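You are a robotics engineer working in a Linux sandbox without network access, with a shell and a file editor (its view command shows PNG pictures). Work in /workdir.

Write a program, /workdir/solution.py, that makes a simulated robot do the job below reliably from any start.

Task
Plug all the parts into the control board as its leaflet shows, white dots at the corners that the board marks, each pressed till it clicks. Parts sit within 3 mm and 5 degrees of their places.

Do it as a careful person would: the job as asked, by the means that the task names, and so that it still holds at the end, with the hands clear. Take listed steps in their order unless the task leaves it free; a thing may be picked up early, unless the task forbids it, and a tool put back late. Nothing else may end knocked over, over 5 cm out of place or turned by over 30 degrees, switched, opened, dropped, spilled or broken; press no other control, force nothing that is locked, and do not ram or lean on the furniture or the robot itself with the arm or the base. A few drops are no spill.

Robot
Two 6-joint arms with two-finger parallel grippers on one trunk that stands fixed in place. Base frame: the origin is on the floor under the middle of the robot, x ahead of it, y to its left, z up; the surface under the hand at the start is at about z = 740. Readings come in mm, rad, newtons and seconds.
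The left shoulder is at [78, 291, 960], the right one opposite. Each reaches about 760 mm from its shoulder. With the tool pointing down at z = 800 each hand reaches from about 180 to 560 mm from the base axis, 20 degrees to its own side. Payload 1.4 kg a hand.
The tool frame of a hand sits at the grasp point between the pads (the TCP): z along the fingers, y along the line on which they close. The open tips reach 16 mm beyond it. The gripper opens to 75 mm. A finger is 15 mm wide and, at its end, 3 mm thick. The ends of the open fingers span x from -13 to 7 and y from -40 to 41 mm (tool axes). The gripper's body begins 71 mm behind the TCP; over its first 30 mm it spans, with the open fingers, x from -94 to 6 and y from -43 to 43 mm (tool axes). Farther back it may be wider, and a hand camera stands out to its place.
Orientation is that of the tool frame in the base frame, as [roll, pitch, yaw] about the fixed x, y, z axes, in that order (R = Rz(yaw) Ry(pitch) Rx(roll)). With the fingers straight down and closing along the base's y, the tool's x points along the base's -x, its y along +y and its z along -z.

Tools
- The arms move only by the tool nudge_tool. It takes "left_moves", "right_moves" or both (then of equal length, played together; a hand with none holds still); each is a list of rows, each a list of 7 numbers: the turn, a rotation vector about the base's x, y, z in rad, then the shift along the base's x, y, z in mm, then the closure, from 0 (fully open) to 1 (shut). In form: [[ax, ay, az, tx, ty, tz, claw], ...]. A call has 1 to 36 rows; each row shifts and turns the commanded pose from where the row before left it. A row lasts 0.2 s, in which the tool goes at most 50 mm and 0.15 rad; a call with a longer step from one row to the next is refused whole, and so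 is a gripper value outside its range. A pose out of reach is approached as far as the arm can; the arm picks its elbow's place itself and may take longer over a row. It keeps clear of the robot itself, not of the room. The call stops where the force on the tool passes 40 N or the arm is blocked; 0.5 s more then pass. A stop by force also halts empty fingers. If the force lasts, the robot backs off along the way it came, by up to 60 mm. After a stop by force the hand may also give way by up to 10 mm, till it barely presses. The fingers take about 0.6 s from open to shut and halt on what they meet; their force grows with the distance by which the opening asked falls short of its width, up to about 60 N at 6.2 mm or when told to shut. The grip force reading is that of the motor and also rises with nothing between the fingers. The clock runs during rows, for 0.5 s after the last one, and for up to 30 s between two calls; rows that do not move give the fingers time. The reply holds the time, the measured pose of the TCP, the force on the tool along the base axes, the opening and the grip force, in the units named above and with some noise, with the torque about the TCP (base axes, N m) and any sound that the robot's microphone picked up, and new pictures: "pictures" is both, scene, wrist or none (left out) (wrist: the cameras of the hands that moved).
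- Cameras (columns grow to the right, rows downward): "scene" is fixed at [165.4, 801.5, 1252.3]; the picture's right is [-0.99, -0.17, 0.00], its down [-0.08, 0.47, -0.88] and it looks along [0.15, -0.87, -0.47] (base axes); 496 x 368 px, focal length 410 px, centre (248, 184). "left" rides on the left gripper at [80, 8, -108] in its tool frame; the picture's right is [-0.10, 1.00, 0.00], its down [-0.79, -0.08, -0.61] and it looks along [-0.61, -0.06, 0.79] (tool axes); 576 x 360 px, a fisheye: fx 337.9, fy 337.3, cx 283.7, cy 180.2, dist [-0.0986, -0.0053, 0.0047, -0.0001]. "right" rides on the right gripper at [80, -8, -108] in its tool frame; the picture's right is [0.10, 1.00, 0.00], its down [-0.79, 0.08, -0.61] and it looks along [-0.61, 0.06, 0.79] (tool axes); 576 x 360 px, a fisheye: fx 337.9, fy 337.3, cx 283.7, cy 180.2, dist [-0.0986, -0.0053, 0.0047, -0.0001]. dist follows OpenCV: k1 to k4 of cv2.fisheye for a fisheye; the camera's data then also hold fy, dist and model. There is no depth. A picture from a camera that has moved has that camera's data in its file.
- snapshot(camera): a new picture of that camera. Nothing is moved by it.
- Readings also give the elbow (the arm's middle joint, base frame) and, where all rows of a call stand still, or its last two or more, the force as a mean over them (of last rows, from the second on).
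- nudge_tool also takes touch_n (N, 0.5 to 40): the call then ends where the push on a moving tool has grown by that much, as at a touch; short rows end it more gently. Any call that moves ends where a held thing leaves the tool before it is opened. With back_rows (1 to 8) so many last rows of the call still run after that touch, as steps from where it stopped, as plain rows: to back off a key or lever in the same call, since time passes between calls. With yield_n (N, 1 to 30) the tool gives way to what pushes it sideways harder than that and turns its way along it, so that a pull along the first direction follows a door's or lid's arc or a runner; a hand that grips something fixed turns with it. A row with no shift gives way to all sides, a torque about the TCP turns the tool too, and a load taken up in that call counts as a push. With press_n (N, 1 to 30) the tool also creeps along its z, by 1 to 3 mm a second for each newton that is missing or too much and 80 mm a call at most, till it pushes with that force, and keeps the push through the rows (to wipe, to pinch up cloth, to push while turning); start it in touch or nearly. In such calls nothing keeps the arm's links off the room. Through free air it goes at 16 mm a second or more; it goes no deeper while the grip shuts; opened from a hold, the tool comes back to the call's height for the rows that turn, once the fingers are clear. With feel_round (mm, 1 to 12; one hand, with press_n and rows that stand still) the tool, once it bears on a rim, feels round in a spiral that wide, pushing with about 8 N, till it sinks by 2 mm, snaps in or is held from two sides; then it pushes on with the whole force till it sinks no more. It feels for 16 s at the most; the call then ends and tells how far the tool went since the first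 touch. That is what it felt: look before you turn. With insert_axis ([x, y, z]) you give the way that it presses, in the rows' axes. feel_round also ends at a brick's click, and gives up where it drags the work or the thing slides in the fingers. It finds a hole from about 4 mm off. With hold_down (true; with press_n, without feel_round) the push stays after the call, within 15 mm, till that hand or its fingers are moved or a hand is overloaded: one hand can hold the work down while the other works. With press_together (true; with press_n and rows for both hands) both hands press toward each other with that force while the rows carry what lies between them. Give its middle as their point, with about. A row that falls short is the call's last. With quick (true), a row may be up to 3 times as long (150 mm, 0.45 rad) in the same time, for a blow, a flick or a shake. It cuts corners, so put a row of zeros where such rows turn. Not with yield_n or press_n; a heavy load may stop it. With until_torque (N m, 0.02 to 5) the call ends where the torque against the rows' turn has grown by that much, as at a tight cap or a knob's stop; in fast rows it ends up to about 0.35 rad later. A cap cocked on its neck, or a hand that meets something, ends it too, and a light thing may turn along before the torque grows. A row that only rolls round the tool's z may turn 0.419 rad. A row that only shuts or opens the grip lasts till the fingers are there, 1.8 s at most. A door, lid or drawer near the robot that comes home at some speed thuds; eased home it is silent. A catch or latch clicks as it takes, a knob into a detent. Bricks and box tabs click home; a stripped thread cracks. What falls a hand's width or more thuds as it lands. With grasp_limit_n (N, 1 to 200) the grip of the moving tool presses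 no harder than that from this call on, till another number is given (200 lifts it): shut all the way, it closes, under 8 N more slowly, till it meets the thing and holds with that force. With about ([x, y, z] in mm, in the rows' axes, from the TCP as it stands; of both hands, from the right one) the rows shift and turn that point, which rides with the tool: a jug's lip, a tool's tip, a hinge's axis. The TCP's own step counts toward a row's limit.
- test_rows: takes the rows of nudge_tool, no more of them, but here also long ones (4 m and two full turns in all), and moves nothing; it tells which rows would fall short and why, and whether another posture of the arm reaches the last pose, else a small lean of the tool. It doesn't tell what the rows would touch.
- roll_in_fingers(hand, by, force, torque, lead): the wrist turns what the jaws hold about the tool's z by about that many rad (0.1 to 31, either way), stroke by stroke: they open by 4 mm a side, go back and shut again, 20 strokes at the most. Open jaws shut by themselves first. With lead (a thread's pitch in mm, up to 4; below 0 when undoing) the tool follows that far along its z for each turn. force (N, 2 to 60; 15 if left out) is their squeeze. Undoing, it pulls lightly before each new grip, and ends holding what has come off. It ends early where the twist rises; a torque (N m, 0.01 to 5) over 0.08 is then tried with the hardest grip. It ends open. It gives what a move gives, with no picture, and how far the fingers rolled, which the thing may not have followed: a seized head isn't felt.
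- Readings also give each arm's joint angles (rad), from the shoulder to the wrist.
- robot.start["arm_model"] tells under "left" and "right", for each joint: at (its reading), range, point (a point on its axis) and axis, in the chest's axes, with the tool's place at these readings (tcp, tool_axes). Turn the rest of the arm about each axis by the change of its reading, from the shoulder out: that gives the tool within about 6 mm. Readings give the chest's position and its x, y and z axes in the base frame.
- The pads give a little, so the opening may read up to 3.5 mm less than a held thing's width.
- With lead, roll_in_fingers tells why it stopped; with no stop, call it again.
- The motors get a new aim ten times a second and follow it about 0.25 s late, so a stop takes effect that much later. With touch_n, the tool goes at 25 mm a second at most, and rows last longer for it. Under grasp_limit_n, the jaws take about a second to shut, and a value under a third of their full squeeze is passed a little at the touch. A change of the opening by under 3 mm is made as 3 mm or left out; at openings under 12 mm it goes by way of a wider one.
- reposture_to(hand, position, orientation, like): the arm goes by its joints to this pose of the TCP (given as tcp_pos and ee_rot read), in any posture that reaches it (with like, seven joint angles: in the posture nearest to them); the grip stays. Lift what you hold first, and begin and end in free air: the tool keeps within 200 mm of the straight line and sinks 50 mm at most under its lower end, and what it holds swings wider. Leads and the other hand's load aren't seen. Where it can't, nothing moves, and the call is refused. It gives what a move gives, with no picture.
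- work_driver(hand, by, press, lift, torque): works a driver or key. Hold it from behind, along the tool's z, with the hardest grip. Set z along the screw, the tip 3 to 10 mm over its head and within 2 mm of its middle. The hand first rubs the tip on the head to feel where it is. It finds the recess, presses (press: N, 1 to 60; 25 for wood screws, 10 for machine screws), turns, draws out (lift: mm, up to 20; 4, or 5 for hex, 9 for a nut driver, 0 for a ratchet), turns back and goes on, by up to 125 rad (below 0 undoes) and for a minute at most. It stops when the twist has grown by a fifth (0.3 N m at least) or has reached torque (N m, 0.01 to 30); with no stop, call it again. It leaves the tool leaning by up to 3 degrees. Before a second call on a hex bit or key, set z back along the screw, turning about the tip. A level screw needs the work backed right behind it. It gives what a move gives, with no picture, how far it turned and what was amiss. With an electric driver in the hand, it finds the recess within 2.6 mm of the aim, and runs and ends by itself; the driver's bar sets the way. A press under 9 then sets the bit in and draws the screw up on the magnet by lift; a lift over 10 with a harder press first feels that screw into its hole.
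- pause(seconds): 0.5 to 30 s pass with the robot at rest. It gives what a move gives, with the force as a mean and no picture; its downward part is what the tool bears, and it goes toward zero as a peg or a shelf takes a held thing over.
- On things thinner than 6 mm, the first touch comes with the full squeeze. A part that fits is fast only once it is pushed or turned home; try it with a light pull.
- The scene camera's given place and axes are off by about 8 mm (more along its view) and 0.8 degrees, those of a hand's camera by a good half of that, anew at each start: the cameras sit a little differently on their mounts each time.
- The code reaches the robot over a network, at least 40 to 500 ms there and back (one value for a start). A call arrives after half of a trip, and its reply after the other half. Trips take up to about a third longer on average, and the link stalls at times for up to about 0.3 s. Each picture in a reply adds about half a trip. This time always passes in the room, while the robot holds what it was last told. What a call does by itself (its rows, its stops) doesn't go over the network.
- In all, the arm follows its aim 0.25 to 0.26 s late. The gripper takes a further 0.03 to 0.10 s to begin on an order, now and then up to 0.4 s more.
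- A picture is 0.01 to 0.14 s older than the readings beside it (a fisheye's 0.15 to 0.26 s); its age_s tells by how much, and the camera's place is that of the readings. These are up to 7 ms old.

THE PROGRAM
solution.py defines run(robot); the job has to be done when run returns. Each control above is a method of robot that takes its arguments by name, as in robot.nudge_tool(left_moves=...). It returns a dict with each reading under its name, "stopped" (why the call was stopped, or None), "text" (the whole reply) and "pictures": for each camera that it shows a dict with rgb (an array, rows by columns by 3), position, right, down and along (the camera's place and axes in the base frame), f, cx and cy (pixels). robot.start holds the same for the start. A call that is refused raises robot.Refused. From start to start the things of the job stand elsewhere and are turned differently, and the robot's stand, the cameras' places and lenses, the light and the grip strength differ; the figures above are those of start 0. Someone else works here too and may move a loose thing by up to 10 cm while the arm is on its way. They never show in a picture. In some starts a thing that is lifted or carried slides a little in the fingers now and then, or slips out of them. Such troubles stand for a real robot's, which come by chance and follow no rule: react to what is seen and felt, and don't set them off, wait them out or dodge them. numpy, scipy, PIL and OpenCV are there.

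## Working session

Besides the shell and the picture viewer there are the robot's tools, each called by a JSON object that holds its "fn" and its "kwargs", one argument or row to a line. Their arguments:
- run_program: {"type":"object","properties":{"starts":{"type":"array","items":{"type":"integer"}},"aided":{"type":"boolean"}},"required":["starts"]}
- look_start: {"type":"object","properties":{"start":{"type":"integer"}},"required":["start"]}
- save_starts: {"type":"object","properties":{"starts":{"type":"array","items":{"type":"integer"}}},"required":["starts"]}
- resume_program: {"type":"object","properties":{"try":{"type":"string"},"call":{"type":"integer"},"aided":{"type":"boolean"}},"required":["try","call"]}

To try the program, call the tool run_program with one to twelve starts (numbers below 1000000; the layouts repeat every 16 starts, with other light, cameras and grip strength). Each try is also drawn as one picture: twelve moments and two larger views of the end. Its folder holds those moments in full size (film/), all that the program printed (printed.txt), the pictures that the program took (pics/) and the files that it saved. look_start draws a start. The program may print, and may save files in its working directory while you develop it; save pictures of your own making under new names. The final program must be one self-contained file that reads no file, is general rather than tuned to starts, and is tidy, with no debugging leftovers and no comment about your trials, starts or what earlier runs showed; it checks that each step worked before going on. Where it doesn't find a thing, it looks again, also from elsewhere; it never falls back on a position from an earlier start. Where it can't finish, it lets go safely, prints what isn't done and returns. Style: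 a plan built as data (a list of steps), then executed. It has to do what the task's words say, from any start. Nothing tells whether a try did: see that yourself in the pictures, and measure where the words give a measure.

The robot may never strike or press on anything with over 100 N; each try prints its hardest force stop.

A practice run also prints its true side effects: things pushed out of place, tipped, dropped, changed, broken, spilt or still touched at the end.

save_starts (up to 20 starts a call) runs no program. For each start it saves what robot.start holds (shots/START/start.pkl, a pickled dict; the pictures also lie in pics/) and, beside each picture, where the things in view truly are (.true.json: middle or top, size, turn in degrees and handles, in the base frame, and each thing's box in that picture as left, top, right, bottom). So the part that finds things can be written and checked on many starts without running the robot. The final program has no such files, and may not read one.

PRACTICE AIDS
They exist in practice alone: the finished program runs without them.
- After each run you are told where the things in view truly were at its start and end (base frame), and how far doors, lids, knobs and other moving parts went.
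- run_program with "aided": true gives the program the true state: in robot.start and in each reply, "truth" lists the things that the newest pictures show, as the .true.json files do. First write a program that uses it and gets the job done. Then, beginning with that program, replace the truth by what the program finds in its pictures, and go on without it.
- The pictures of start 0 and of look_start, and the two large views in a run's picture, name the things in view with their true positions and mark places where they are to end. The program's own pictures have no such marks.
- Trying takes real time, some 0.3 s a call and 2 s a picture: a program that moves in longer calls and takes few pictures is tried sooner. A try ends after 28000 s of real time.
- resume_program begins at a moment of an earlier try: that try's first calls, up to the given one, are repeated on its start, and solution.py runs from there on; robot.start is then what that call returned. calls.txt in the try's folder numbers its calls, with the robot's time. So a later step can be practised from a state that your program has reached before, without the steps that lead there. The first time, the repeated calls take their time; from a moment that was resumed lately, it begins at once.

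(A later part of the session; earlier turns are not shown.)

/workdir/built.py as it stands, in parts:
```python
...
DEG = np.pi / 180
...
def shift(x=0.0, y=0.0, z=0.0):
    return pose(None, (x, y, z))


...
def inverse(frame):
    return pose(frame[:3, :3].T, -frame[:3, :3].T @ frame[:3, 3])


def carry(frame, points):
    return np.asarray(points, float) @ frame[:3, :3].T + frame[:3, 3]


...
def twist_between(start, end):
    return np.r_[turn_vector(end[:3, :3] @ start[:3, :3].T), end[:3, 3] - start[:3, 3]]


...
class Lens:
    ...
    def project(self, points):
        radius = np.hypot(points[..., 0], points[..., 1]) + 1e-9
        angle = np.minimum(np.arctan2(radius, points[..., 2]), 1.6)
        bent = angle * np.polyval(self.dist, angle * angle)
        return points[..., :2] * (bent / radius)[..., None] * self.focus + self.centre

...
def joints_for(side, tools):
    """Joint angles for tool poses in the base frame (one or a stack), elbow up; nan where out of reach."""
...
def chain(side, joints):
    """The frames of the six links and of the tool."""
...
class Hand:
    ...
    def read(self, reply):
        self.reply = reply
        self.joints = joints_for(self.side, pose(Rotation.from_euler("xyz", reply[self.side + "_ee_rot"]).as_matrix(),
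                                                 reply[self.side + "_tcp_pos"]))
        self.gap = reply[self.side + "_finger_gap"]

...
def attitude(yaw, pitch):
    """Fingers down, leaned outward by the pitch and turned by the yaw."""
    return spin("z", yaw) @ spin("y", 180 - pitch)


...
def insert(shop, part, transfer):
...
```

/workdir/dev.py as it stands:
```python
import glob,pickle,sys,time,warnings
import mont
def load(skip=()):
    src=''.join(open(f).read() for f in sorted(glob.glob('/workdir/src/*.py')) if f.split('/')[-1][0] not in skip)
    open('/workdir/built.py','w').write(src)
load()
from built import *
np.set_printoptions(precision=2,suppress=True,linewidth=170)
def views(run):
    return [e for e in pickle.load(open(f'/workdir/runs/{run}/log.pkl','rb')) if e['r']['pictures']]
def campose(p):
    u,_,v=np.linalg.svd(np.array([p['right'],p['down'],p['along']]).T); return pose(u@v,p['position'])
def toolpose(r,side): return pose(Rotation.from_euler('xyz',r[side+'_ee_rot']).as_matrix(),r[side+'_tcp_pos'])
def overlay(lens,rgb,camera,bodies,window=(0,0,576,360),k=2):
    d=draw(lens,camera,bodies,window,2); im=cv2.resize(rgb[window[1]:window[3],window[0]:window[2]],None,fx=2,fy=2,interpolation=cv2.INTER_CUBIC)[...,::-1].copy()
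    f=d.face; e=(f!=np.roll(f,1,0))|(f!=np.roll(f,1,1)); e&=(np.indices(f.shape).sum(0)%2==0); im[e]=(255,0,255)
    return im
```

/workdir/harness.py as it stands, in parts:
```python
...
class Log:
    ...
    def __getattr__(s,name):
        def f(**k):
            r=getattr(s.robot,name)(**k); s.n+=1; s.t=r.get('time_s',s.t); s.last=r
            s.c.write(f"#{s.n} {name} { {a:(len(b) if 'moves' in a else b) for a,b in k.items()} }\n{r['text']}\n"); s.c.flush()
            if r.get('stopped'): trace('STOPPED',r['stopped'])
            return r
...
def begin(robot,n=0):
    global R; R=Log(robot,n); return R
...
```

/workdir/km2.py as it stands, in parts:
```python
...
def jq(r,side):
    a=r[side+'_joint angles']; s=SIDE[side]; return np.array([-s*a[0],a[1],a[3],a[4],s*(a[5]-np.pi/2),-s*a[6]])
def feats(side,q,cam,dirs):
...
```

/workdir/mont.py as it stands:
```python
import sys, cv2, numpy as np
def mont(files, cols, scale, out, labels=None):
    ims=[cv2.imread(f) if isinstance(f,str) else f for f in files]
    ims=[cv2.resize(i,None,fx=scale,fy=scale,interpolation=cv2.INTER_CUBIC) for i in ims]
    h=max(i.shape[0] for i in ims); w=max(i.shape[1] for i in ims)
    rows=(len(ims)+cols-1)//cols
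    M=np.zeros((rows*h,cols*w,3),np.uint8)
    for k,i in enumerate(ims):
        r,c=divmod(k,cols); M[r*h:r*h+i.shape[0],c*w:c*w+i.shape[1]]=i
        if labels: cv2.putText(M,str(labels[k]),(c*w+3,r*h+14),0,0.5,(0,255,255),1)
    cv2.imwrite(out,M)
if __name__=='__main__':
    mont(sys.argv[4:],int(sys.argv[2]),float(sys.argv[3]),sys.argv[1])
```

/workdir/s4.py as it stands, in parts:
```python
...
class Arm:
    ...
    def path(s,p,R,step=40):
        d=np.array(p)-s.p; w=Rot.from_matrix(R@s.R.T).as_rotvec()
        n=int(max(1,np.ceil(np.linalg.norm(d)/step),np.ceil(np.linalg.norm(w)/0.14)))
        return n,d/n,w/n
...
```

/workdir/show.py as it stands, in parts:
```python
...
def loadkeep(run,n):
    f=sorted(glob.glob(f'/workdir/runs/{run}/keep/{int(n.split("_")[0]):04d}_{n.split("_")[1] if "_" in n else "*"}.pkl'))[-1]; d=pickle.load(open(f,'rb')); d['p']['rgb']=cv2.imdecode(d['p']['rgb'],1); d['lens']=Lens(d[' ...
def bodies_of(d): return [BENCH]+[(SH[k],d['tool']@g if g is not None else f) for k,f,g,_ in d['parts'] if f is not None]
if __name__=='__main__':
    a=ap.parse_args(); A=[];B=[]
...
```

```bash
cd /workdir/runs; for s in 4 20 36 52; do grep -E 'PLAN|FEEL|PRESS|reliev|STOP' 014_start$s/trace.txt | cut -d' ' -f4- | sed -E 's/(\.[0-9])[0-9]/\1/g' | cut -c1-170; done; python3 -c "
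import numpy as np,cv2
im=np.full((600,1500,3),255,np.uint8)
for i,s in enumerate((4,20,36,52)):
    S=np.load(f'014_start{s}/stair.npy')
    for j in range(6):
        sg=[1,-1,-1,1,1,1][j]; p=np.c_[S[:,0]*[.5,1,1,1,1,1][j]*70+j*250+15,(i%2)*300+230-(S[:,j+1]-S[0,j+1])*sg*70].astype(np.int32)
        cv2.polylines(im,[p],False,[(255,0,0),(0,0,255)][i//2],1)
        for q in p: cv2.circle(im,tuple(map(int,q)),2,[(255,0,0),(0,0,255)][i//2])
for x in range(6):
    for k in range(4): cv2.line(im,(x*250+15+70*k,0),(x*250+15+70*k,600),(210,210,210))
cv2.imwrite('../v/a.png',im)"
```

```text
PLAN relay left False 6.0 y 0.0 0.0 [19.0 0.0 15.3]
PLAN relay left True 2.1 y -34.9 55.0 [12.2 0.0 25.7]
STOPPED stopped in row 3 (left hand): it sank and bears again, or is held from two sides; the commanded pose is now the measured one
FEEL [0 0] [0.0 -0.8 9.8] [-0.0 1.7 4.1] [-0.8 -5.9 2.3 1.1 0.4 6.0] 15 [-2.7 0.2 -2.6] [-4.7 -0.3 5.5]  stopped in row 3 (left hand): it sank and bears again, or is held
FEEL [1.5 0] [2.3 -0.8 12.1] [0.1 1.8 2.4] [-4.2 -10.1 3.2 1.6 0.8 5.9] 18 [-5.7 2.8 -4.1] [-10.4 3.2 13.0]  None
FEEL [-1.5 0] [-1.9 0.7 10.4] [0.0 -3.1 4.6] [-0.1 -8.8 3.1 1.1 0.2 6.2] 18 [-3.8 -1.0 -4.0] [-2.8 2.8 9.1]  None
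STOPPED stopped in row 3 (left hand): it sank and bears again, or is held from two sides; the commanded pose is now the measured one
FEEL [0 1.5] [-0.8 3.0 8.3] [2.0 1.7 5.7] [-1.4 -6.1 2.0 1.1 0.4 5.9] 15 [-2.6 0.1 -3.9] [-5.3 0.4 4.7]  stopped in row 3 (left hand): it sank and bears again, or is held
FEEL [0 -1.5] [0.0 -0.9 9.2] [0.2 -2.4 4.6] [-2.7 -8.0 2.8 1.3 0.1 6.2] 18 [-3.4 0.6 -3.6] [0.7 0.9 3.4]  None
FEEL [2 2] [2.8 3.1 8.9] [-1.4 -2.0 4.2] [-3.8 -10.8 5.2 0.3 0.9 6.8] 17 [-7.4 -1.9 -4.2] [3.1 2.1 6.3]  None
FEEL [-2 -2] [-4.2 -1.1 8.9] [-12.7 -8.8 6.4] [-1.6 -8.6 -0.3 -9.7 -5.4 8.4] 17 [-11.8 -2.3 -2.5] [2.8 1.4 5.6]  None
STOPPED stopped in row 3 (left hand): it sank and bears again, or is held from two sides; the commanded pose is now the measured one
FEEL [-2 2] [-3.2 1.8 8.5] [1.7 2.8 6.5] [-0.4 -2.0 0.6 0.8 1.0 6.0] 8 [-0.7 0.0 -2.2] [-3.8 0.0 4.8]  stopped in row 3 (left hand): it sank and bears again, or is held f
STOPPED stopped in row 3 (left hand): it sank and bears again, or is held from two sides; the commanded pose is now the measured one
FEEL [0 0] [-0.0 -0.1 8.4] [1.2 0.9 5.8] [-1.0 -4.5 0.4 1.0 0.8 6.4] 14 [-1.6 0.6 -3.0] [-5.1 0.3 5.7]  stopped in row 3 (left hand): it sank and bears again, or is held 
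PRESS 12 [-1.3 -6.9 0.7 3.7 0.6 4.4] [-12.6 2.4 14.2] [-0.0 0.1 -0.0] [0.5 2.4 -0.8 3.1 -2.7 -0.6] 
PRESS 18 [-2.6 -11.8 1.6 17.3 -1.3 2.9] [-15.7 3.3 16.8] [-0.0 0.0 -0.0] [0.5 2.9 -1.2 5.9 -3.9 -0.8] 
PRESS 24 [-2.6 -12.0 1.6 18.0 -1.5 2.7] [-15.5 4.5 24.6] [-0.0 1.9 -0.1] [0.2 4.0 -1.1 4.8 -3.7 -1.4] 
STOPPED stopped in row 4 (left hand): the force on the tool passed its limit at 42 N (the readings are from after the stop); the commanded pose is now the measured one
PRESS 30 [-2.5 -12.5 1.8 18.7 -1.5 5.2] [-5.0 0.4 7.9] [-0.0 0.9 -0.0] [0.4 1.1 -0.4 0.1 0.3 -0.1] 
relieved [-2.5 -12.6 1.6 18.2 -3.0 6.1] [0.0 0.2 0.0 0.6 0.1 -0.2]
PLAN red fuse right False 6.5 y -5.0 -5.0 [14.3 0.0 17.7]
PLAN red fuse right True 2.8 y -30.0 60.0 [14.4 0.0 25.0]
FEEL [0 0] [1.3 -0.6 8.7] [-0.8 3.9 5.2] [-0.8 -6.4 -7.0 -0.1 -0.0 7.4] 18 [-3.1 4.0 -1.6] [-5.9 -6.8 9.5]  None
FEEL [1.5 0] [2.3 0.9 13.9] [10.7 11.5 -0.5] [0.7 -6.3 -7.4 13.2 8.5 1.3] 20 [1.2 3.3 -1.4] [-2.7 -3.0 8.6]  None
STOPPED stopped in row 3 (right hand): it sank and bears again, or is held from two sides; the commanded pose is now the measured one
FEEL [-1.5 0] [1.2 2.5 19.5] [8.7 8.7 0.7] [2.3 -3.9 -1.3 6.5 8.1 0.7] 5 [3.4 3.7 -8.3] [-0.8 -0.3 1.5]  stopped in row 3 (right hand): it sank and bears again, or is hel
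FEEL [0 1.5] [1.8 4.1 16.9] [-1.4 4.2 6.3] [-0.8 -5.2 -3.6 0.2 0.7 6.5] 18 [-3.5 0.4 -2.7] [-1.7 -2.5 5.5]  None
FEEL [0 -1.5] [0.6 -1.4 13.5] [-1.5 3.0 6.2] [5.9 -6.9 -6.9 -0.0 -0.2 8.2] 18 [-1.9 -0.6 -1.9] [3.3 0.9 3.2]  None
FEEL [2 2] [3.9 5.3 18.4] [9.8 12.7 -1.4] [7.3 -8.2 -4.1 12.3 9.5 1.5] 19 [0.1 -0.1 -0.8] [-1.3 -2.9 7.2]  None
FEEL [-2 -2] [-2.6 -2.0 19.3] [1.0 0.9 5.8] [-0.6 -5.9 -2.4 -0.1 0.4 6.4] 19 [-3.0 0.2 -2.4] [-3.3 -2.0 7.2]  None
FEEL [-2 2] [-0.3 1.2 13.7] [-3.1 5.8 5.5] [0.9 -9.6 -8.0 2.3 -3.0 10.8] 18 [-2.4 0.6 -2.9] [1.3 -4.8 9.0]  None
STOPPED stopped in row 3 (right hand): it sank and bears again, or is held from two sides; the commanded pose is now the measured one
FEEL [0 0] [0.7 4.0 17.0] [11.0 11.6 0.4] [3.2 -2.5 -1.0 10.8 11.1 1.0] 8 [8.3 4.2 -8.0] [0.1 -0.2 0.8]  stopped in row 3 (right hand): it sank and bears again, or is hel
PRESS 12 [3.5 -6.5 -2.1 14.3 15.6 -1.7] [-8.1 -3.8 11.4] [-0.2 0.0 -0.1] [-1.3 3.1 0.6 0.4 5.3 1.7] 
PRESS 18 [3.0 -7.1 -1.9 15.6 17.9 -3.3] [-10.2 -7.6 18.2] [-0.2 1.7 -0.0] [-1.1 4.6 0.6 -2.3 4.6 2.1] 
PRESS 24 [1.9 -6.9 -0.6 15.9 21.9 -4.1] [-12.8 -10.0 25.3] [-0.3 2.6 0.2] [-1.5 6.5 1.0 -2.9 4.1 3.4] 
PRESS 30 [0.9 -6.9 0.1 15.9 24.2 -5.2] [-15.1 -12.1 30.5] [-0.3 3.5 0.5] [-1.9 7.8 1.2 -4.5 3.0 4.6] 
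relieved [0.5 -7.2 0.6 14.6 27.0 0.6] [-0.0 1.0 0.0 -0.7 1.6 1.0]
PLAN receiver right True 1.2 x 45.0 45.0 [0.0 -3.8 18.2]
FEEL [0 0] [-0.1 -1.7 7.7] [-0.8 0.4 5.5] [6.1 -6.0 1.4 2.9 2.5 9.6] 18 [-0.1 -0.1 1.1] [0.8 0.0 5.8]  None
STOPPED stopped in row 3 (right hand): it sank and bears again, or is held from two sides; the commanded pose is now the measured one
FEEL [1.5 0] [2.0 -0.4 8.2] [0.1 7.3 2.4] [0.7 0.0 -0.2 -0.3 5.3 1.1] 10 [-1.6 5.5 -6.8] [-0.3 -1.0 3.3]  stopped in row 3 (right hand): it sank and bears again, or is he
STOPPED stopped in row 3 (right hand): it sank and bears again, or is held from two sides; the commanded pose is now the measured one
FEEL [-1.5 0] [-0.2 -0.1 16.3] [-1.1 6.8 1.1] [0.2 -1.5 -0.8 -0.0 5.4 1.0] 12 [-0.4 4.3 -6.9] [0.2 -0.5 1.9]  stopped in row 3 (right hand): it sank and bears again, or i
FEEL [0 1.5] [2.4 3.1 17.9] [4.8 7.7 5.5] [5.2 -3.5 0.7 6.7 8.1 8.8] 19 [0.3 0.3 0.4] [-0.1 -1.3 7.8]  None
FEEL [0 -1.5] [0.4 -1.9 14.2] [4.3 -0.6 7.2] [5.2 -2.7 0.4 7.3 1.0 10.0] 19 [0.2 0.3 0.5] [1.0 -1.5 8.7]  None
FEEL [2 2] [0.8 1.8 13.4] [0.8 1.4 6.6] [5.4 -3.0 0.6 4.9 2.0 9.7] 18 [0.1 0.2 0.7] [1.3 -0.2 8.0]  None
FEEL [-2 -2] [0.4 -0.3 16.5] [5.3 -2.1 6.1] [11.2 -4.5 7.2 1.6 3.5 10.3] 19 [-1.0 2.0 0.9] [-3.4 8.6 5.4]  None
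FEEL [-2 2] [0.8 3.2 15.9] [3.9 3.7 6.9] [4.5 -2.8 1.8 3.5 4.2 8.2] 19 [0.2 0.3 0.2] [0.0 0.1 6.1]  None
FEEL [0 0] [3.1 2.2 17.9] [6.1 0.5 6.5] [4.5 -3.6 0.9 5.4 2.5 8.7] 19 [0.2 0.3 0.6] [-0.1 0.3 6.8]  None
PRESS 12 [6.6 -2.3 0.8 4.8 5.0 6.1] [-5.2 -6.2 11.6] [-0.2 0.2 -0.0] [0.7 2.8 0.3 -3.9 -3.9 -2.1] 
PRESS 18 [8.4 -1.7 0.9 5.6 5.8 4.9] [-7.1 -9.3 18.5] [-0.3 0.1 -0.0] [1.3 4.8 1.0 -3.5 -6.1 -2.4] 
PRESS 24 [11.4 -1.5 1.5 8.4 13.0 1.7] [-8.6 -10.0 21.5] [-0.4 0.2 -0.1] [1.2 5.6 1.1 -3.5 -8.6 -3.3] 
STOPPED stopped in row 8 (right hand): the force on the tool passed its limit at 40 N (the readings are from after the stop); the commanded pose is now the measured one
PRESS 30 [15.1 -5.4 2.9 26.5 24.2 1.6] [1.3 2.7 -0.6] [0.0 0.0 -0.0] [-0.5 0.0 0.4 1.9 -0.2 0.2] 
relieved [15.1 -5.4 3.1 26.1 25.5 2.5] [-0.0 0.0 -0.0 -0.0 -0.3 0.2]Traceback (most recent call last):
  File "<string>", line 5, in <module>
    S=np.load(f'014_start{s}/stair.npy')
    fid = stack.enter_context(open(os.fspath(file), "rb"))
                              ~~~~^^^^^^^^^^^^^^^^^^^^^^^
FileNotFoundError: [Errno 2] No such file or directory: '014_start36/stair.npy'
```

View /workdir/v/a.png

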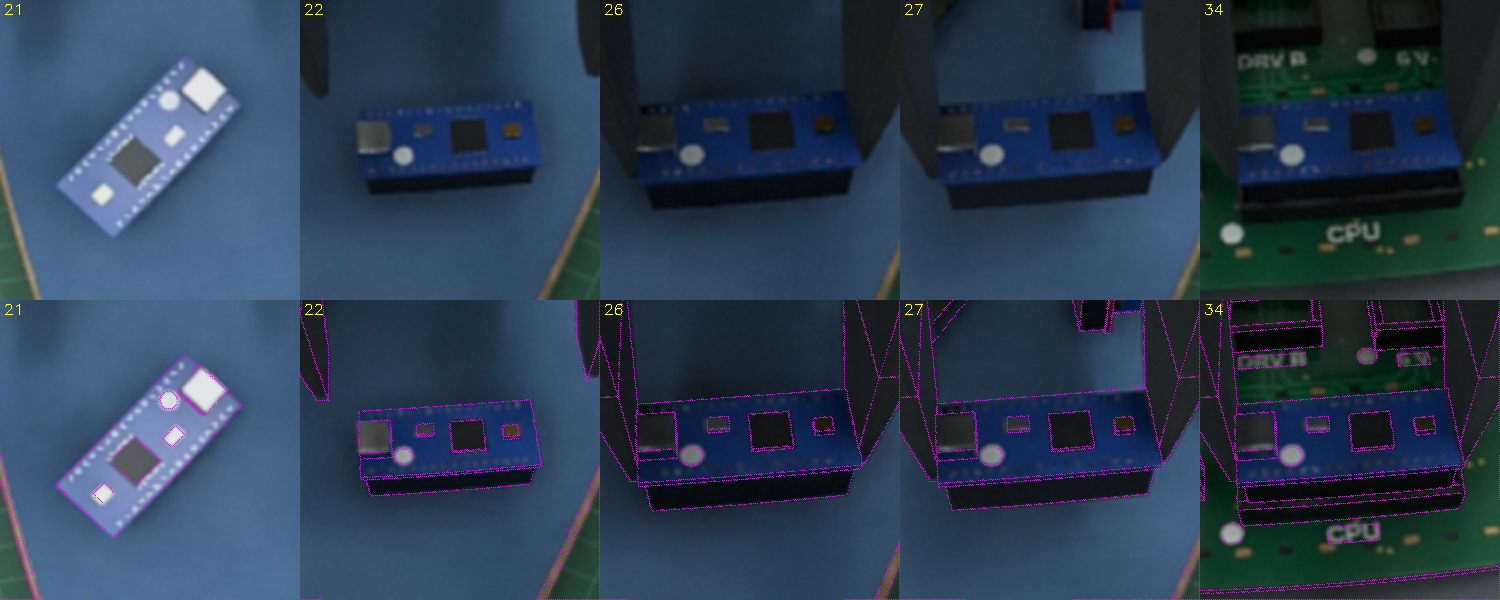

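```bash
cd /workdir/runs
python3 -c "
import numpy as np,cv2
im=np.full((300,1500,3),255,np.uint8)
for x in range(6):
    for k in range(4): cv2.line(im,(x*250+15+70*k,0),(x*250+15+70*k,600),(210,210,210)); cv2.line(im,(0,260-70*k),(1500,260-70*k),(210,210,210))
for i,s in enumerate((4,20,52)):
    S=np.load(f'014_start{s}/stair.npy'); c=[(255,0,0),(0,0,255),(0,150,0)][i]
    for j in range(6):
        sg=[1,-1,-1,1,1,1][j]; p=np.c_[S[:,0]*[.5,1,1,1,1,1][j]*70+j*250+15,260-(S[:,j+1]-S[0,j+1])*sg*70].astype(np.int32)
        cv2.polylines(im,[p],False,c,1)
        for q in p: cv2.circle(im,tuple(map(int,q)),2,c)
cv2.imwrite('../v/a.png',im)"; tail -5 014_start36/trace.txt
```

```text
21 129s c64 travel left 9 0.00
22 134s c64 look left 0.87 [1.05 0.54]
22 134s c65 travel left 19 0.00
23 140s c65 look left 0.86 [0.93 0.31]
23 140s c66 search [0.36 [-168.13 320.19 7.73] [-124.31 115.61 0.00]]
```

View /workdir/v/a.png

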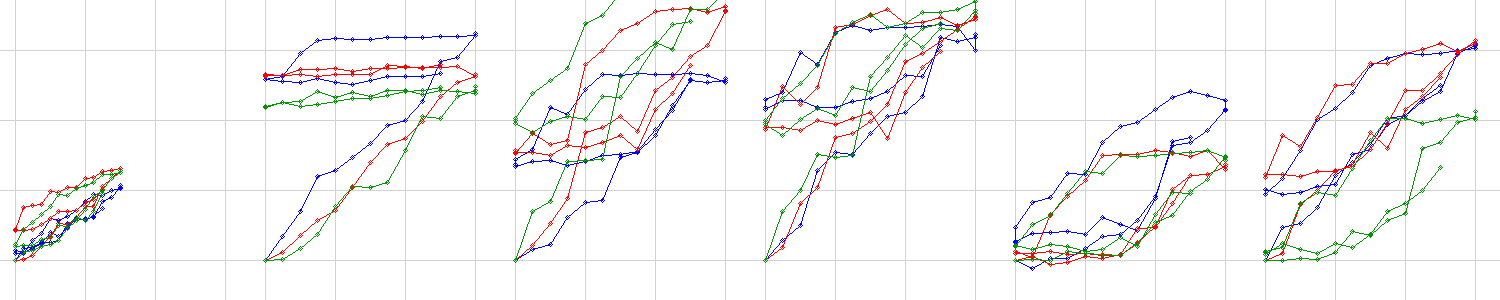

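```bash
cd /workdir; cat > t.py <<'E'
from show import *
import os
ims=[]
for run,ns in (('013_start4',['0040_seated','0089_seated','0169_seated']),('013_start1',['0125_seated'])):
  for n in ns:
    d=loadkeep(run,n); 
    c=[]
    for nm,s in SOCKETS.items():
        p=np.array([s.x,s.y,BOARD_TOP+4]); u=d['lens'].project(carry(inverse(d['cam']),p)); dist=np.linalg.norm(p-d['cam'][:3,3])
        if 50<u[0]<526 and 50<u[1]<200: c.append((dist,nm,u.astype(int)))
    for dist,nm,u in sorted(c,key=lambda x:x[0])[:2]:
        ims.append((f'{nm} {dist:.0f}',np.ascontiguousarray((255*(d['p']['rgb'][u[1]-45:u[1]+45,u[0]-45:u[0]+45,::-1]/255.)**.6).astype(np.uint8)[::-1,::-1])))
mont.mont([i for _,i in ims],4,4,'v/a.png',[l for l,_ in ims])
E
python3 t.py; grep -h ' down ' runs/013_start*/trace.txt | sed 's/.*\[//;s/\]//' | python3 -c "
import sys,numpy as np; X=np.loadtxt(sys.stdin); print(len(X),X.mean(0).round(2),X.std(0).round(2),np.abs(X).max(0))"
```

```text
62 [-0.01 -0.11 -0.04  0.33 -0.27  0.54] [0.23 0.28 0.17 1.44 1.26 1.4 ] [0.71 0.73 0.47 5.35 3.66 4.02]
```

View /workdir/v/a.png

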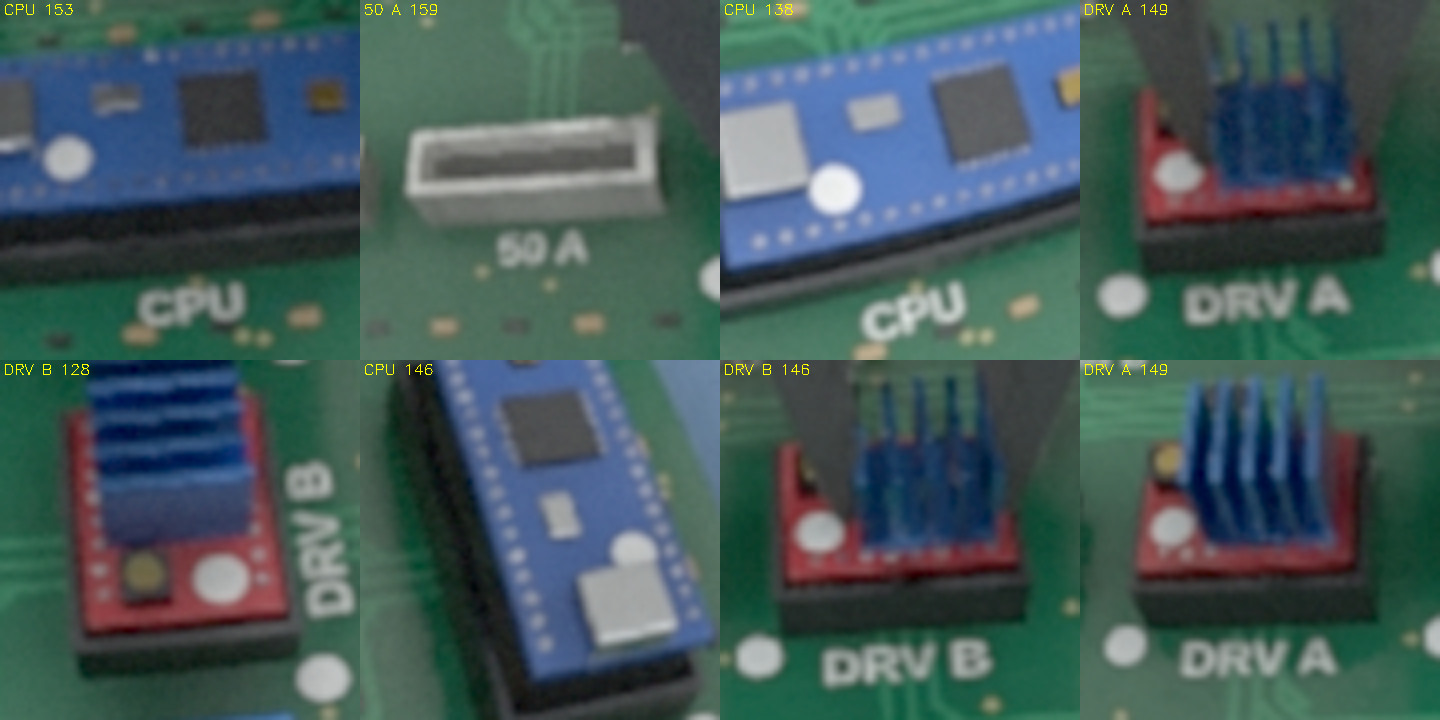

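```bash
cd /workdir; python3 -c "
import numpy as np; np.set_printoptions(precision=2,suppress=True,linewidth=200)
S=np.load('runs/014_start20/stair.npy'); print(np.c_[S[:,0],S[:,1:]*[1,-1,-1,1,1,1]][:30].T)
for s in (4,52):
    S=np.load(f'runs/014_start{s}/stair.npy'); print(np.diff(S[12:15,1:],axis=0).ravel(),np.diff(S[26:29,1:],axis=0).ravel())
"; grep -A4 -E '^#(4[5-9]|5[0-2]) ' runs/014_start20/replies.txt | head -0; grep -E '^right_(joint|tcp|ee)' runs/014_start20/replies.txt | cut -d: -f2 | paste - - - | sed -n 52,64p
```

```text
[[ 0.    0.25  0.5   0.75  1.    1.25  1.5   1.75  2.    2.25  2.5   2.75  3.    3.    3.    2.75  2.5   2.25  2.    1.75  1.5   1.25  1.    0.75  0.5   0.25  0.    0.    0.    0.25]
 [ 0.    0.01  0.07  0.19  0.33  0.52  0.5   0.61  0.77  0.77  1.05  1.17  1.27  1.28  1.31  1.27  1.27  1.19  1.16  1.04  1.04  0.97  0.98  0.8   0.78  0.75  0.43  0.42  0.42  0.42]
 [ 0.02  0.13  0.37  0.59  0.73  1.05  1.42  1.68  1.76  2.    2.36  2.56  2.64  2.67  2.64  2.79  2.77  2.77  2.77  2.75  2.76  2.71  2.76  2.75  2.74  2.65  2.68  2.65  2.65  2.65]
 [-0.    0.21  0.52  0.88  1.82  1.89  2.05  1.84  2.42  2.61  2.9   3.06  3.55  3.55  3.62  3.54  3.59  3.57  3.55  3.38  3.28  2.99  2.78  1.7   1.65  1.81  1.51  1.56  1.53  1.53]
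 [-0.04  0.13  0.76  1.    1.71  1.77  1.94  2.18  2.79  2.92  3.08  3.25  3.45  3.42  3.4   3.31  3.43  3.35  3.35  3.54  3.46  3.33  3.28  2.42  2.18  2.44  1.82  1.9   1.86  1.86]
 [ 0.04  0.09 -0.02  0.01  0.09  0.05  0.12  0.48  0.5   0.85  1.24  1.27  1.37  1.4   1.34  1.6   1.52  1.58  1.6   1.55  1.55  1.53  1.17  0.95  0.68  0.07  0.17  0.13  0.14  0.14]
 [-0.04  0.05  0.75  0.95  1.23  1.3   1.54  1.91  2.38  2.37  2.62  2.89  3.09  3.04  3.06  2.93  3.05  2.96  2.91  2.76  2.76  2.46  2.46  2.    1.59  1.73  1.14  1.18  1.17  1.17]]
[ 0.02 -0.03 -0.02  0.05 -0.02  0.01 -0.04  0.03  0.06 -0.23  0.15 -0.06] [ 0.05 -0.    0.08 -0.12 -0.2   0.07 -0.01  0.    0.03 -0.03  0.01 -0.  ]
[ 0.03 -0.06  0.02 -0.04 -0.05  0.08 -0.03  0.1  -0.2   0.17  0.04 -0.1 ] [-0.01  0.01  0.03 -0.03  0.01 -0.01 -0.02  0.    0.04 -0.03  0.01 -0.03]
 [398.7, 110.9, 850.3]	 [2.936, 1.04, 2.952]	 [1.075, 0.709, 0.0, 1.665, 0.031, 2.41, 0.808]
 [397.8, 112.7, 853.5]	 [2.923, 1.042, 2.943]	 [1.079, 0.703, 0.0, 1.665, 0.031, 2.41, 0.808]
 [398.3, 113.8, 857.2]	 [2.904, 1.042, 2.925]	 [1.079, 0.696, 0.0, 1.665, 0.031, 2.409, 0.81]
 [396.3, 114.3, 857.3]	 [2.897, 1.035, 2.922]	 [1.08, 0.693, 0.0, 1.665, 0.042, 2.403, 0.82]
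 [395.8, 116.8, 860.2]	 [2.882, 1.033, 2.908]	 [1.082, 0.691, 0.0, 1.656, 0.049, 2.402, 0.826]
 [395.7, 118.5, 862.7]	 [2.87, 1.03, 2.902]	 [1.082, 0.684, 0.0, 1.656, 0.049, 2.395, 0.826]
 [393.8, 122.6, 866.8]	 [2.845, 1.026, 2.888]	 [1.087, 0.681, 0.0, 1.649, 0.052, 2.388, 0.829]
 [393.2, 124.1, 869.2]	 [2.831, 1.025, 2.876]	 [1.089, 0.675, 0.0, 1.648, 0.054, 2.388, 0.834]
 [393.2, 126.9, 872.3]	 [2.813, 1.024, 2.862]	 [1.091, 0.675, 0.0, 1.637, 0.059, 2.386, 0.838]
 [393.2, 127.1, 872.6]	 [2.812, 1.024, 2.862]	 [1.091, 0.675, 0.0, 1.637, 0.059, 2.386, 0.838]
 [393.2, 127.5, 872.9]	 [2.81, 1.025, 2.86]	 [1.091, 0.674, 0.0, 1.637, 0.059, 2.386, 0.838]
 [393.1, 127.8, 873.6]	 [2.807, 1.023, 2.861]	 [1.091, 0.672, 0.0, 1.637, 0.059, 2.382, 0.838]
 [393.2, 127.6, 873.6]	 [2.807, 1.023, 2.859]	 [1.091, 0.672, 0.0, 1.637, 0.059, 2.382, 0.838]
```

```bash
cd /workdir; cat > t.py <<'E'
from dev import *
import re,ast
def replies(run):
    out=[]
    for blk in open(f'runs/{run}/replies.txt').read().split('\n#'):
        d={}
        for l in blk.split('\n')[1:]:
            k,_,v=l.partition(': ')
            try: d[k]=ast.literal_eval(v)
            except Exception: d[k]=v
        out.append(d)
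    return out
if __name__=='__main__':
    R=replies('014_start20'); s='right'
    for r in R[47:78]:
        q=joints_for(s,toolpose(r,s)); j=np.array(r[s+'_joint angles'])[[0,1,3,4,5,6]]
        print((q/DEG).round(2),(np.array([j[0],j[1],j[2],j[3],j[4]-np.pi/2,j[5]])/DEG-q/DEG).round(2))
E
python3 t.py; python3 -c "
import pickle;d=pickle.load(open('/workdir/shots/0/start.pkl','rb'));import pprint;print(d['arm_model']['right'])" | cut -c1-1500
```

```text
[ 61.26  41.3   97.34  -0.06 -48.08  44.92] [ 0.05  0.01  0.06  0.06 96.16  0.06]
[ 61.26  41.2   97.13   0.12 -48.02  45.01] [ 0.04 -0.   -0.01  0.06 96.1   0.08]
[ 61.32  40.95  96.82   0.75 -48.13  45.71] [-0.02 -0.04  0.07 -0.06 96.22  0.01]
[ 61.44  40.74  96.46   0.98 -48.11  45.91] [-0.02 -0.06  0.02 -0.07 96.19 -0.02]
[ 61.59  40.6   95.52   1.7  -48.02  46.19] [ 0.01  0.03 -0.12  0.08 96.1   0.11]
[ 61.78  40.27  95.45   1.75 -48.06  46.26] [ 0.05  0.01 -0.05  0.03 96.14  0.04]
[ 61.76  39.91  95.29   1.92 -48.    46.5 ] [ 0.06 -0.03  0.11 -0.14 96.02 -0.09]
[ 61.87  39.65  95.5    2.16 -47.63  46.87] [ 0.01  0.06 -0.1   0.25 95.31  0.11]
[ 62.02  39.56  94.92   2.77 -47.61  47.34] [-0.03  0.03 -0.04  0.03 95.24 -0.01]
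[ 62.03  39.32  94.73   2.9  -47.26  47.33] [-0.03 -0.13  0.15 -0.09 94.49 -0.  ]
[ 62.31  38.97  94.44   3.06 -46.87  47.58] [-0.03  0.05  0.04 -0.08 93.7  -0.08]
[ 62.42  38.76  94.28   3.23 -46.85  47.85] [-0.03 -0.09  0.14 -0.14 93.67 -0.07]
[ 62.53  38.69  93.79   3.43 -46.75  48.05] [-0.02 -0.01  0.   -0.05 93.45 -0.03]
[ 62.53  38.66  93.78   3.4  -46.71  48.  ] [-0.02  0.02  0.01 -0.02 93.42  0.01]
[ 62.57  38.69  93.72   3.38 -46.78  48.02] [-0.06 -0.07  0.08 -0.   93.49 -0.  ]
[ 62.53  38.53  93.8    3.3  -46.52  47.89] [-0.02 -0.03 -0.01  0.08 92.99  0.12]
[ 62.53  38.55  93.75   3.41 -46.59  48.01] [-0.02 -0.05  0.04 -0.03 93.07  0.  ]
[ 62.44  38.55  93.77   3.33 -46.53  47.92] [ 0.07 -0.05  0.02  0.05 93.01  0.09]
[ 62.42  38.56  93.79   3.33 -46.52  47.87] [-0.02 -0.06  0.01  0.05 92.99  0.03]
[ 62.29  38.57  93.96   3.53 -46.56  47.72] [-0.01 -0.07  0.12 -0.15 93.16 -0.11]
[ 62.29  38.56  94.06   3.44 -46.56  47.72] [-0.01 -0.06  0.02 -0.06 93.16  0.01]
[ 62.22  38.61  94.35   3.31 -46.58  47.42] [-0.    0.01  0.08 -0.1  93.17 -0.04]
[ 62.23  38.57  94.55   3.26 -46.94  47.41] [-0.01  0.05  0.04 -0.05 93.82 -0.03]
[ 62.06  38.58  95.64   2.41 -47.17  46.96] [ 0.05  0.04 -0.01  0.11 94.39  0.02]
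[ 62.03  38.58  95.69   2.16 -47.43  46.54] [-0.04  0.04 -0.06  0.13 94.94  0.04]
[ 62.    38.67  95.53   2.42 -48.04  46.69] [-0.01  0.    0.1  -0.13 96.07 -0.11]
[ 61.69  38.65  95.83   1.8  -47.95  46.1 ] [ 0.02  0.03 -0.03  0.09 95.97  0.02]
[ 61.68  38.68  95.77   1.88 -47.98  46.14] [ 0.03 -0.    0.02  0.01 96.01 -0.01]
[ 61.67  38.67  95.81   1.84 -47.98  46.13] [ 0.04  0.   -0.01  0.05 96.   -0.01]
[ 61.67  38.67  95.81   1.84 -47.98  46.13] [ 0.04  0.   -0.01  0.05 96.   -0.01]
[ 61.7   38.65  95.84   1.79 -47.95  46.11] [ 0.01  0.03 -0.05  0.1  95.98  0.07]
{'at': [-0.45379, 0.10437, 0.0, 1.79141, 1.26362, 1.5797, -0.44349], 'range': [[-2.58309, 3.01942], [-1.53589, 2.05949], [0.0, 0.0], [0.03491, 3.05433], [-1.53589, 1.53589], [0.03491, 3.10669], [-2.05949, 2.05949]], 'point': [[60.0, -300.0, -40.9], [78.0, -308.7, 0.0], [78.0, -308.7, 0.0], [102.7, -320.8, 262.6], [328.6, -431.0, 241.2], [362.9, -447.7, 166.5], [326.7, -430.4, 131.9]], 'axis': [[0.0, 0.0, 1.0], [0.4384, 0.8988, 0.0], [0.0, 0.0, 0.0], [0.4384, 0.8988, 0.0], [0.4384, 0.8988, 0.0], [-0.8987, 0.4383, 0.0178], [-0.02, -0.0002, -0.9998]], 'slides': [False, False, False, False, False, False, False], 'tcp': [280.1, -430.0, 1.8], 'tool_axes': [[-0.9998, 0.0101, 0.02], [0.0101, 1.0, -0.0004], [-0.02, -0.0002, -0.9998]]}
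```

```bash
cd /workdir/runs/013_start1; ls; sed -n '30,33p' calls.txt | cut -c1-400; du -sh . ; df -h /workdir | tail -1
```

```text
calls.txt
ck
film
film.png
keep
pics
printed.txt
replies.txt
solution.py
trace.txt
30 138.9 s nudge_tool
31 141.0 s nudge_tool
32 142.1 s nudge_tool
33 143.1 s nudge_tool
101M	.
/dev/vda        252G  2.4G   79G   3% /
```

```bash
cd /workdir; python3 - <<'E'
s=open('harness.py').read()
s=s.replace("            if r.get('stopped')","            pickle.dump((name,k,{a:b for a,b in r.items() if a not in('pictures','text')}),s.p); s.p.flush()\n            if r.get('stopped')")
s=s.replace("s.k=0","s.p=open('calls.pkl','wb'); pickle.dump(('start',{},{a:b for a,b in robot.start.items() if a not in('pictures','text')}),s.p)")
open('harness.py','w').write(s)
E
cat > solution.py <<'E'
import sys; sys.path.insert(0,'/workdir')
from harness import *
def run(robot):
    R=begin(robot); rng=np.random.default_rng(int(os.getcwd().split('start')[-1])); D=[]
    def q(r,s):
        j=np.array(r[s+'_joint angles'])[[0,1,3,4,5,6]]; j[4]=np.pi/2-j[4]; return j
    S=('left','right'); C={s:q(robot.start,s) for s in S}
    def go(target,n,tag=None):
        mv={}
        for s in S:
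            t=target*([1,1,1,1,1,1] if s=='left' else [-1,1,1,1,-1,-1]) ; T=[chain(s,x)[-1] for x in np.linspace(C[s],t,n+1)]
            mv[s+'_moves']=[[*map(float,twist_between(a,b)),.8] for a,b in zip(T,T[1:])]+[[0]*6+[.8]]; C[s],old=t,C[s]
            D.append([tag,s,old,t,n])
        r=R.nudge_tool(**mv)
        for k,s in enumerate(S): D[k-2].append(q(r,s))
    J=lambda T:joints_for('left',T)
    go(J(shift(400,250,960)@attitude(0,0)),20)
    for p,(x,y,pitch) in enumerate([(400,230,0),(480,200,52),(380,250,-38),(560,220,20)]):
        go(J(shift(x,y,930)@attitude(0,pitch)),20)
        for prof,(h,n) in enumerate([(25,2),(25,5),(25,12),(12,2)]):
            for rep in range(4):
                T=shift(*(np.array([x,y,885])+(rng.uniform(-4,4,3) if rep>1 else 0)))@attitude(0,pitch)
                go(J(shift(z=h+25)@T)+np.array([3,0,0,0,4,4])*DEG,3); go(J(shift(z=h)@T),n if n<12 else 8,(p,prof,rep,'A')); go(J(T),n,(p,prof,rep,'B'))
    pickle.dump(D,open('D.pkl','wb'))
E
```

```text
(no output)
```

{"fn": "run_program", "kwargs": {
  "starts": [3]
}}

```text
start 3: the program ran to its end; ended at 339 s after 197 calls; force stops 0; side effects: none; picture: runs/015_start3/film.png
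truly, at the start (base frame, mm): processor module middle [631.0, -54.0, 758.0], turned -20.0 degrees; regulator module middle [392.0, -37.0, 757.0], turned 165.0 degrees; receiver module middle [657.0, -8.0, 758.0], turned -45.0 degrees; motor driver middle [323.0, 111.0, 751.0], turned -80.0 degrees; motor driver middle [593.0, -263.0, 756.0], turned 142.0 degrees; plug-in relay middle [664.0, 94.0, 756.0], turned -159.0 degrees; plug-in relay middle [353.0, -115.0, 756.0], turned -25.0 degrees; green blade fuse middle [658.0, -105.0, 752.0], turned 109.0 degrees; orange blade fuse middle [387.0, -324.0, 752.0], turned -136.0 degrees; red blade fuse middle [480.0, -339.0, 752.0], turned 52.0 degrees; two-way terminal block middle [607.0, -300.0, 755.0], turned 97.0 degrees; two-way terminal block middle [359.0, -254.0, 755.0], turned 1.0 degrees; three-way terminal block middle [344.0, -402.0, 755.0], turned -68.0 degrees; four-way terminal block middle [646.0, -266.0, 755.0], turned -83.0 degrees; speed knob middle [528.0, 27.0, 756.0], turned 119.0 degrees; dusting brush middle [390.0, 365.0, 783.0], turned -90.0 degrees
truly, at the end (base frame, mm): processor module middle [631.0, -54.0, 758.0], turned -20.0 degrees; regulator module middle [392.0, -37.0, 757.0], turned 165.0 degrees; receiver module middle [657.0, -8.0, 758.0], turned -45.0 degrees; motor driver middle [323.0, 111.0, 751.0], turned -80.0 degrees; motor driver middle [593.0, -263.0, 756.0], turned 142.0 degrees; plug-in relay middle [664.0, 94.0, 756.0], turned -159.0 degrees; plug-in relay middle [353.0, -115.0, 756.0], turned -25.0 degrees; green blade fuse middle [658.0, -105.0, 752.0], turned 109.0 degrees; orange blade fuse middle [387.0, -324.0, 752.0], turned -136.0 degrees; red blade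 fuse middle [480.0, -339.0, 752.0], turned 52.0 degrees; two-way terminal block middle [607.0, -300.0, 755.0], turned 97.0 degrees; two-way terminal block middle [359.0, -254.0, 755.0], turned 1.0 degrees; three-way terminal block middle [344.0, -402.0, 755.0], turned -68.0 degrees; four-way terminal block middle [646.0, -266.0, 755.0], turned -83.0 degrees; speed knob middle [528.0, 27.0, 756.0], turned 119.0 degrees; alcohol bottle middle [495.0, 370.0, 788.0], turned -90.0 degrees
```

```bash
cd /workdir; cat > t.py <<'E'
from dev import *
D=pickle.load(open(glob.glob('runs/015_start*/D.pkl')[0],'rb'))
for s in('left','right'):
  for p in range(4):
    for prof in range(4):
        B=[d for d in D if d[0] and d[1]==s and d[0][:2]==(p,prof) and d[0][3]=='B']
        E=np.array([d[5]-d[3] for d in B])/DEG; X=np.array([chain(s,d[5])[-1][:3,3]-chain(s,d[3])[-1][:3,3] for d in B])
        print(s[0],p,prof,'mv',((B[0][3]-B[0][2])/DEG)[1:4].round(1),'e',E.mean(0),'sd',E.std(0,ddof=1),'xyz',X.std(0,ddof=1).round(1),'rep',np.abs(X[1]-X[0]).round(1))
E
python3 t.py | sed 's/  */ /g'
```

```text
l 0 0 mv [ 1.2 4. -5.2] e [-4.5 0.77 -2.65 1.3 -0.7 -3.44] sd [0.43 0.45 0.19 0.1 0.16 0.39] xyz [1. 3. 2.5] rep [1.7 1. 1.5]
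l 0 1 mv [ 1.2 4. -5.2] e [-4.83 0.88 -3.02 1.51 -0.64 -3.68] sd [0.38 0.27 0.43 0.25 0.07 0.41] xyz [0.9 2.9 2.5] rep [1.4 0.8 1.6]
l 0 2 mv [ 1.2 4. -5.2] e [-4.91 0.65 -2.88 1.27 -0.63 -3.83] sd [0.34 0.3 0.24 0.06 0.09 0.35] xyz [0.7 2.1 1.3] rep [1.1 0.4 1. ]
l 0 3 mv [ 0.6 1.8 -2.5] e [-4.51 0.73 -2.76 1.22 -0.7 -3.65] sd [0.22 0.38 0.15 0.11 0.09 0.17] xyz [0.9 1.4 2.4] rep [1.1 2.1 0.1]
l 1 0 mv [ 3.3 2.9 -6.1] e [ 4.57 -2.17 1.6 -0.16 -4.35 3.81] sd [0.68 0.34 0.38 0.31 0.6 0.39] xyz [0.7 4. 0.8] rep [0.6 1.9 1.6]
l 1 1 mv [ 3.3 2.9 -6.1] e [ 4.82 -2.33 1.24 0.01 -4.61 4.08] sd [0.5 0.17 0.25 0.19 0.49 0.39] xyz [0.5 2.9 0.4] rep [0.5 0.3 0.6]
l 1 2 mv [ 3.3 2.9 -6.1] e [ 3.95 -2.04 1.09 -0.19 -3.84 3.53] sd [0.52 0.29 0.24 0.13 0.39 0.29] xyz [0.7 3.3 0.4] rep [1.3 0.3 0.3]
l 1 3 mv [ 1.6 1.3 -2.9] e [ 3.89 -1.86 0.99 0.04 -3.91 3.3 ] sd [0.48 0.2 0.37 0.19 0.36 0.32] xyz [0.9 3.1 1.3] rep [1.4 1.5 2.2]
l 2 0 mv [ 0.9 4. -4.9] e [ -6.07 -10.09 16.65 -28.19 -2.78 -7.45] sd [0.27 0.78 0.51 0.24 0.12 0.25] xyz [1.2 1.7 3.6] rep [0.5 1.4 1.7]
l 2 1 mv [ 0.9 4. -4.9] e [ -6.21 -10.09 17. -28.36 -2.69 -7.36] sd [0.24 0.62 0.74 0.44 0.22 0.26] xyz [1. 2. 2.4] rep [0.1 0.3 0.1]
l 2 2 mv [ 0.9 4. -4.9] e [ -6.69 -9.67 16.31 -28.16 -2.74 -7.83] sd [0.4 0.5 0.44 0.26 0.25 0.32] xyz [1.6 3.6 2.9] rep [0.3 0.1 1.5]
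l 2 3 mv [ 0.5 1.7 -2.3] e [ -5.98 -10.17 17.21 -28.54 -2.62 -7.29] sd [0.36 0.46 0.55 0.23 0.2 0.38] xyz [0.4 3. 1.4] rep [0.2 0.5 0.5]
l 3 0 mv [ 0. 5.7 -5.7] e [ 1.02 -7.89 30.59 -43.65 -0.52 1.78] sd [0.5 0.2 0.46 0.41 0.24 0.44] xyz [0.5 4.3 1.6] rep [1.1 0.3 1.1]
l 3 1 mv [ 0. 5.7 -5.7] e [ 0.68 -7.92 29.99 -43.32 -0.52 1.76] sd [0.32 0.44 0.6 0.19 0.13 0.31] xyz [0.6 3.1 1. ] rep [0.9 1.3 1.6]
l 3 2 mv [ 0. 5.7 -5.7] e [ 0.58 -7.99 30.3 -43.63 -0.46 1.69] sd [0.23 0.31 0.45 0.25 0.06 0.18] xyz [0.5 2.3 0.8] rep [1.3 0.7 0.5]
l 3 3 mv [ 0.1 2.5 -2.6] e [ 0.89 -7.66 30.47 -43.69 -0.41 1.65] sd [0.26 0.24 0.31 0.28 0.14 0.3 ] xyz [0.5 2.2 1. ] rep [0.3 0.3 0.8]
r 0 0 mv [ 1.2 4. -5.2] e [ 0. -1. -0.25 0.47 -0.76 -0.3 ] sd [0.12 0.4 0.45 0.3 0.11 0.08] xyz [1.1 0.6 1.9] rep [0.3 1.3 2.2]
r 0 1 mv [ 1.2 4. -5.2] e [-0.15 -0.52 -0.53 0.53 -0.6 -0.2 ] sd [0.11 0.07 0.22 0.12 0.07 0.18] xyz [0.9 0.8 0.5] rep [1.1 0.2 0.9]
r 0 2 mv [ 1.2 4. -5.2] e [-0.09 -1.04 -0.42 0.39 -0.64 -0.32] sd [0.07 0.17 0.26 0.22 0.07 0.06] xyz [0.5 0.4 0.2] rep [0.1 0.7 0. ]
r 0 3 mv [ 0.6 1.8 -2.5] e [ 0.16 -0.77 -0.2 0.26 -0.64 -0.16] sd [0.06 0.41 0.33 0.2 0.11 0.14] xyz [0.5 0.6 1.2] rep [0.7 0.2 0.6]
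r 1 0 mv [ 3.3 2.9 -6.1] e [ 0. -0.69 -0.36 0.9 -0.74 -0.3 ] sd [0.12 0.08 0.12 0.05 0.21 0.04] xyz [0.6 0.7 0.5] rep [1.2 0.5 0.3]
r 1 1 mv [ 3.3 2.9 -6.1] e [-0.01 -0.74 -0.71 1.11 -0.85 -0.25] sd [0.07 0.07 0.07 0.12 0.29 0.16] xyz [0.6 0.2 0.5] rep [1.4 0.1 0.7]
r 1 2 mv [ 3.3 2.9 -6.1] e [ 0.03 -0.77 -0.67 0.91 -0.83 -0.12] sd [0.06 0.09 0.05 0.1 0.05 0.02] xyz [0.1 0.4 0.5] rep [0.2 0.1 0.7]
r 1 3 mv [ 1.6 1.3 -2.9] e [-0.05 -0.68 -0.61 0.98 -0.61 -0.42] sd [0.11 0.16 0.22 0.36 0.26 0.15] xyz [0.6 0.6 0.5] rep [1.3 0.3 0.7]
r 2 0 mv [ 0.9 4. -4.9] e [ 2.33 -10.63 16.98 -26.63 -4.31 0.62] sd [0.1 0.48 0.61 0.38 0.08 0.09] xyz [0.5 0.6 1.2] rep [0.2 0.6 0.6]
r 2 1 mv [ 0.9 4. -4.9] e [ 2.17 -10.91 17.28 -26.74 -4.24 0.66] sd [0.09 0.36 0.75 0.35 0.12 0.12] xyz [0.9 0.7 0.8] rep [0. 0.3 1.4]
r 2 2 mv [ 0.9 4. -4.9] e [ 2.04 -10.77 17.13 -26.81 -4.17 0.61] sd [0.06 0.19 0.47 0.29 0.08 0.09] xyz [0.4 0.4 0.5] rep [0.8 0.8 1.1]
r 2 3 mv [ 0.5 1.7 -2.3] e [ 2.22 -10.8 17.49 -27.12 -4.31 0.55] sd [0.05 0.19 0.21 0.19 0.08 0.07] xyz [0.8 0.4 0.8] rep [1.2 0.6 0.9]
r 3 0 mv [ 0. 5.7 -5.7] e [ 2.47 -6.45 27.11 -40.07 -7.22 -2.12] sd [0.1 0.19 0.21 0.27 0.08 0.13] xyz [0.3 0.8 1.5] rep [0. 0.1 3.5]
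r 3 1 mv [ 0. 5.7 -5.7] e [ 2.3 -6.56 26.59 -39.77 -7.34 -1.9 ] sd [0.02 0.28 0.29 0.12 0.18 0.05] xyz [0.2 0.4 0.8] rep [0.1 0.3 1.4]
r 3 2 mv [ 0. 5.7 -5.7] e [ 2.23 -6.64 26.99 -40.29 -7.1 -2.14] sd [0.04 0.21 0.35 0.17 0.12 0.15] xyz [0.5 0.7 0.6] rep [0.9 0.6 0.6]
r 3 3 mv [ 0.1 2.5 -2.6] e [ 2.45 -6.74 27.08 -40.15 -7.14 -2.18] sd [0.12 0.13 0.21 0.16 0.13 0.2 ] xyz [0.4 1.5 0.8] rep [0.9 0.8 0.3]
```

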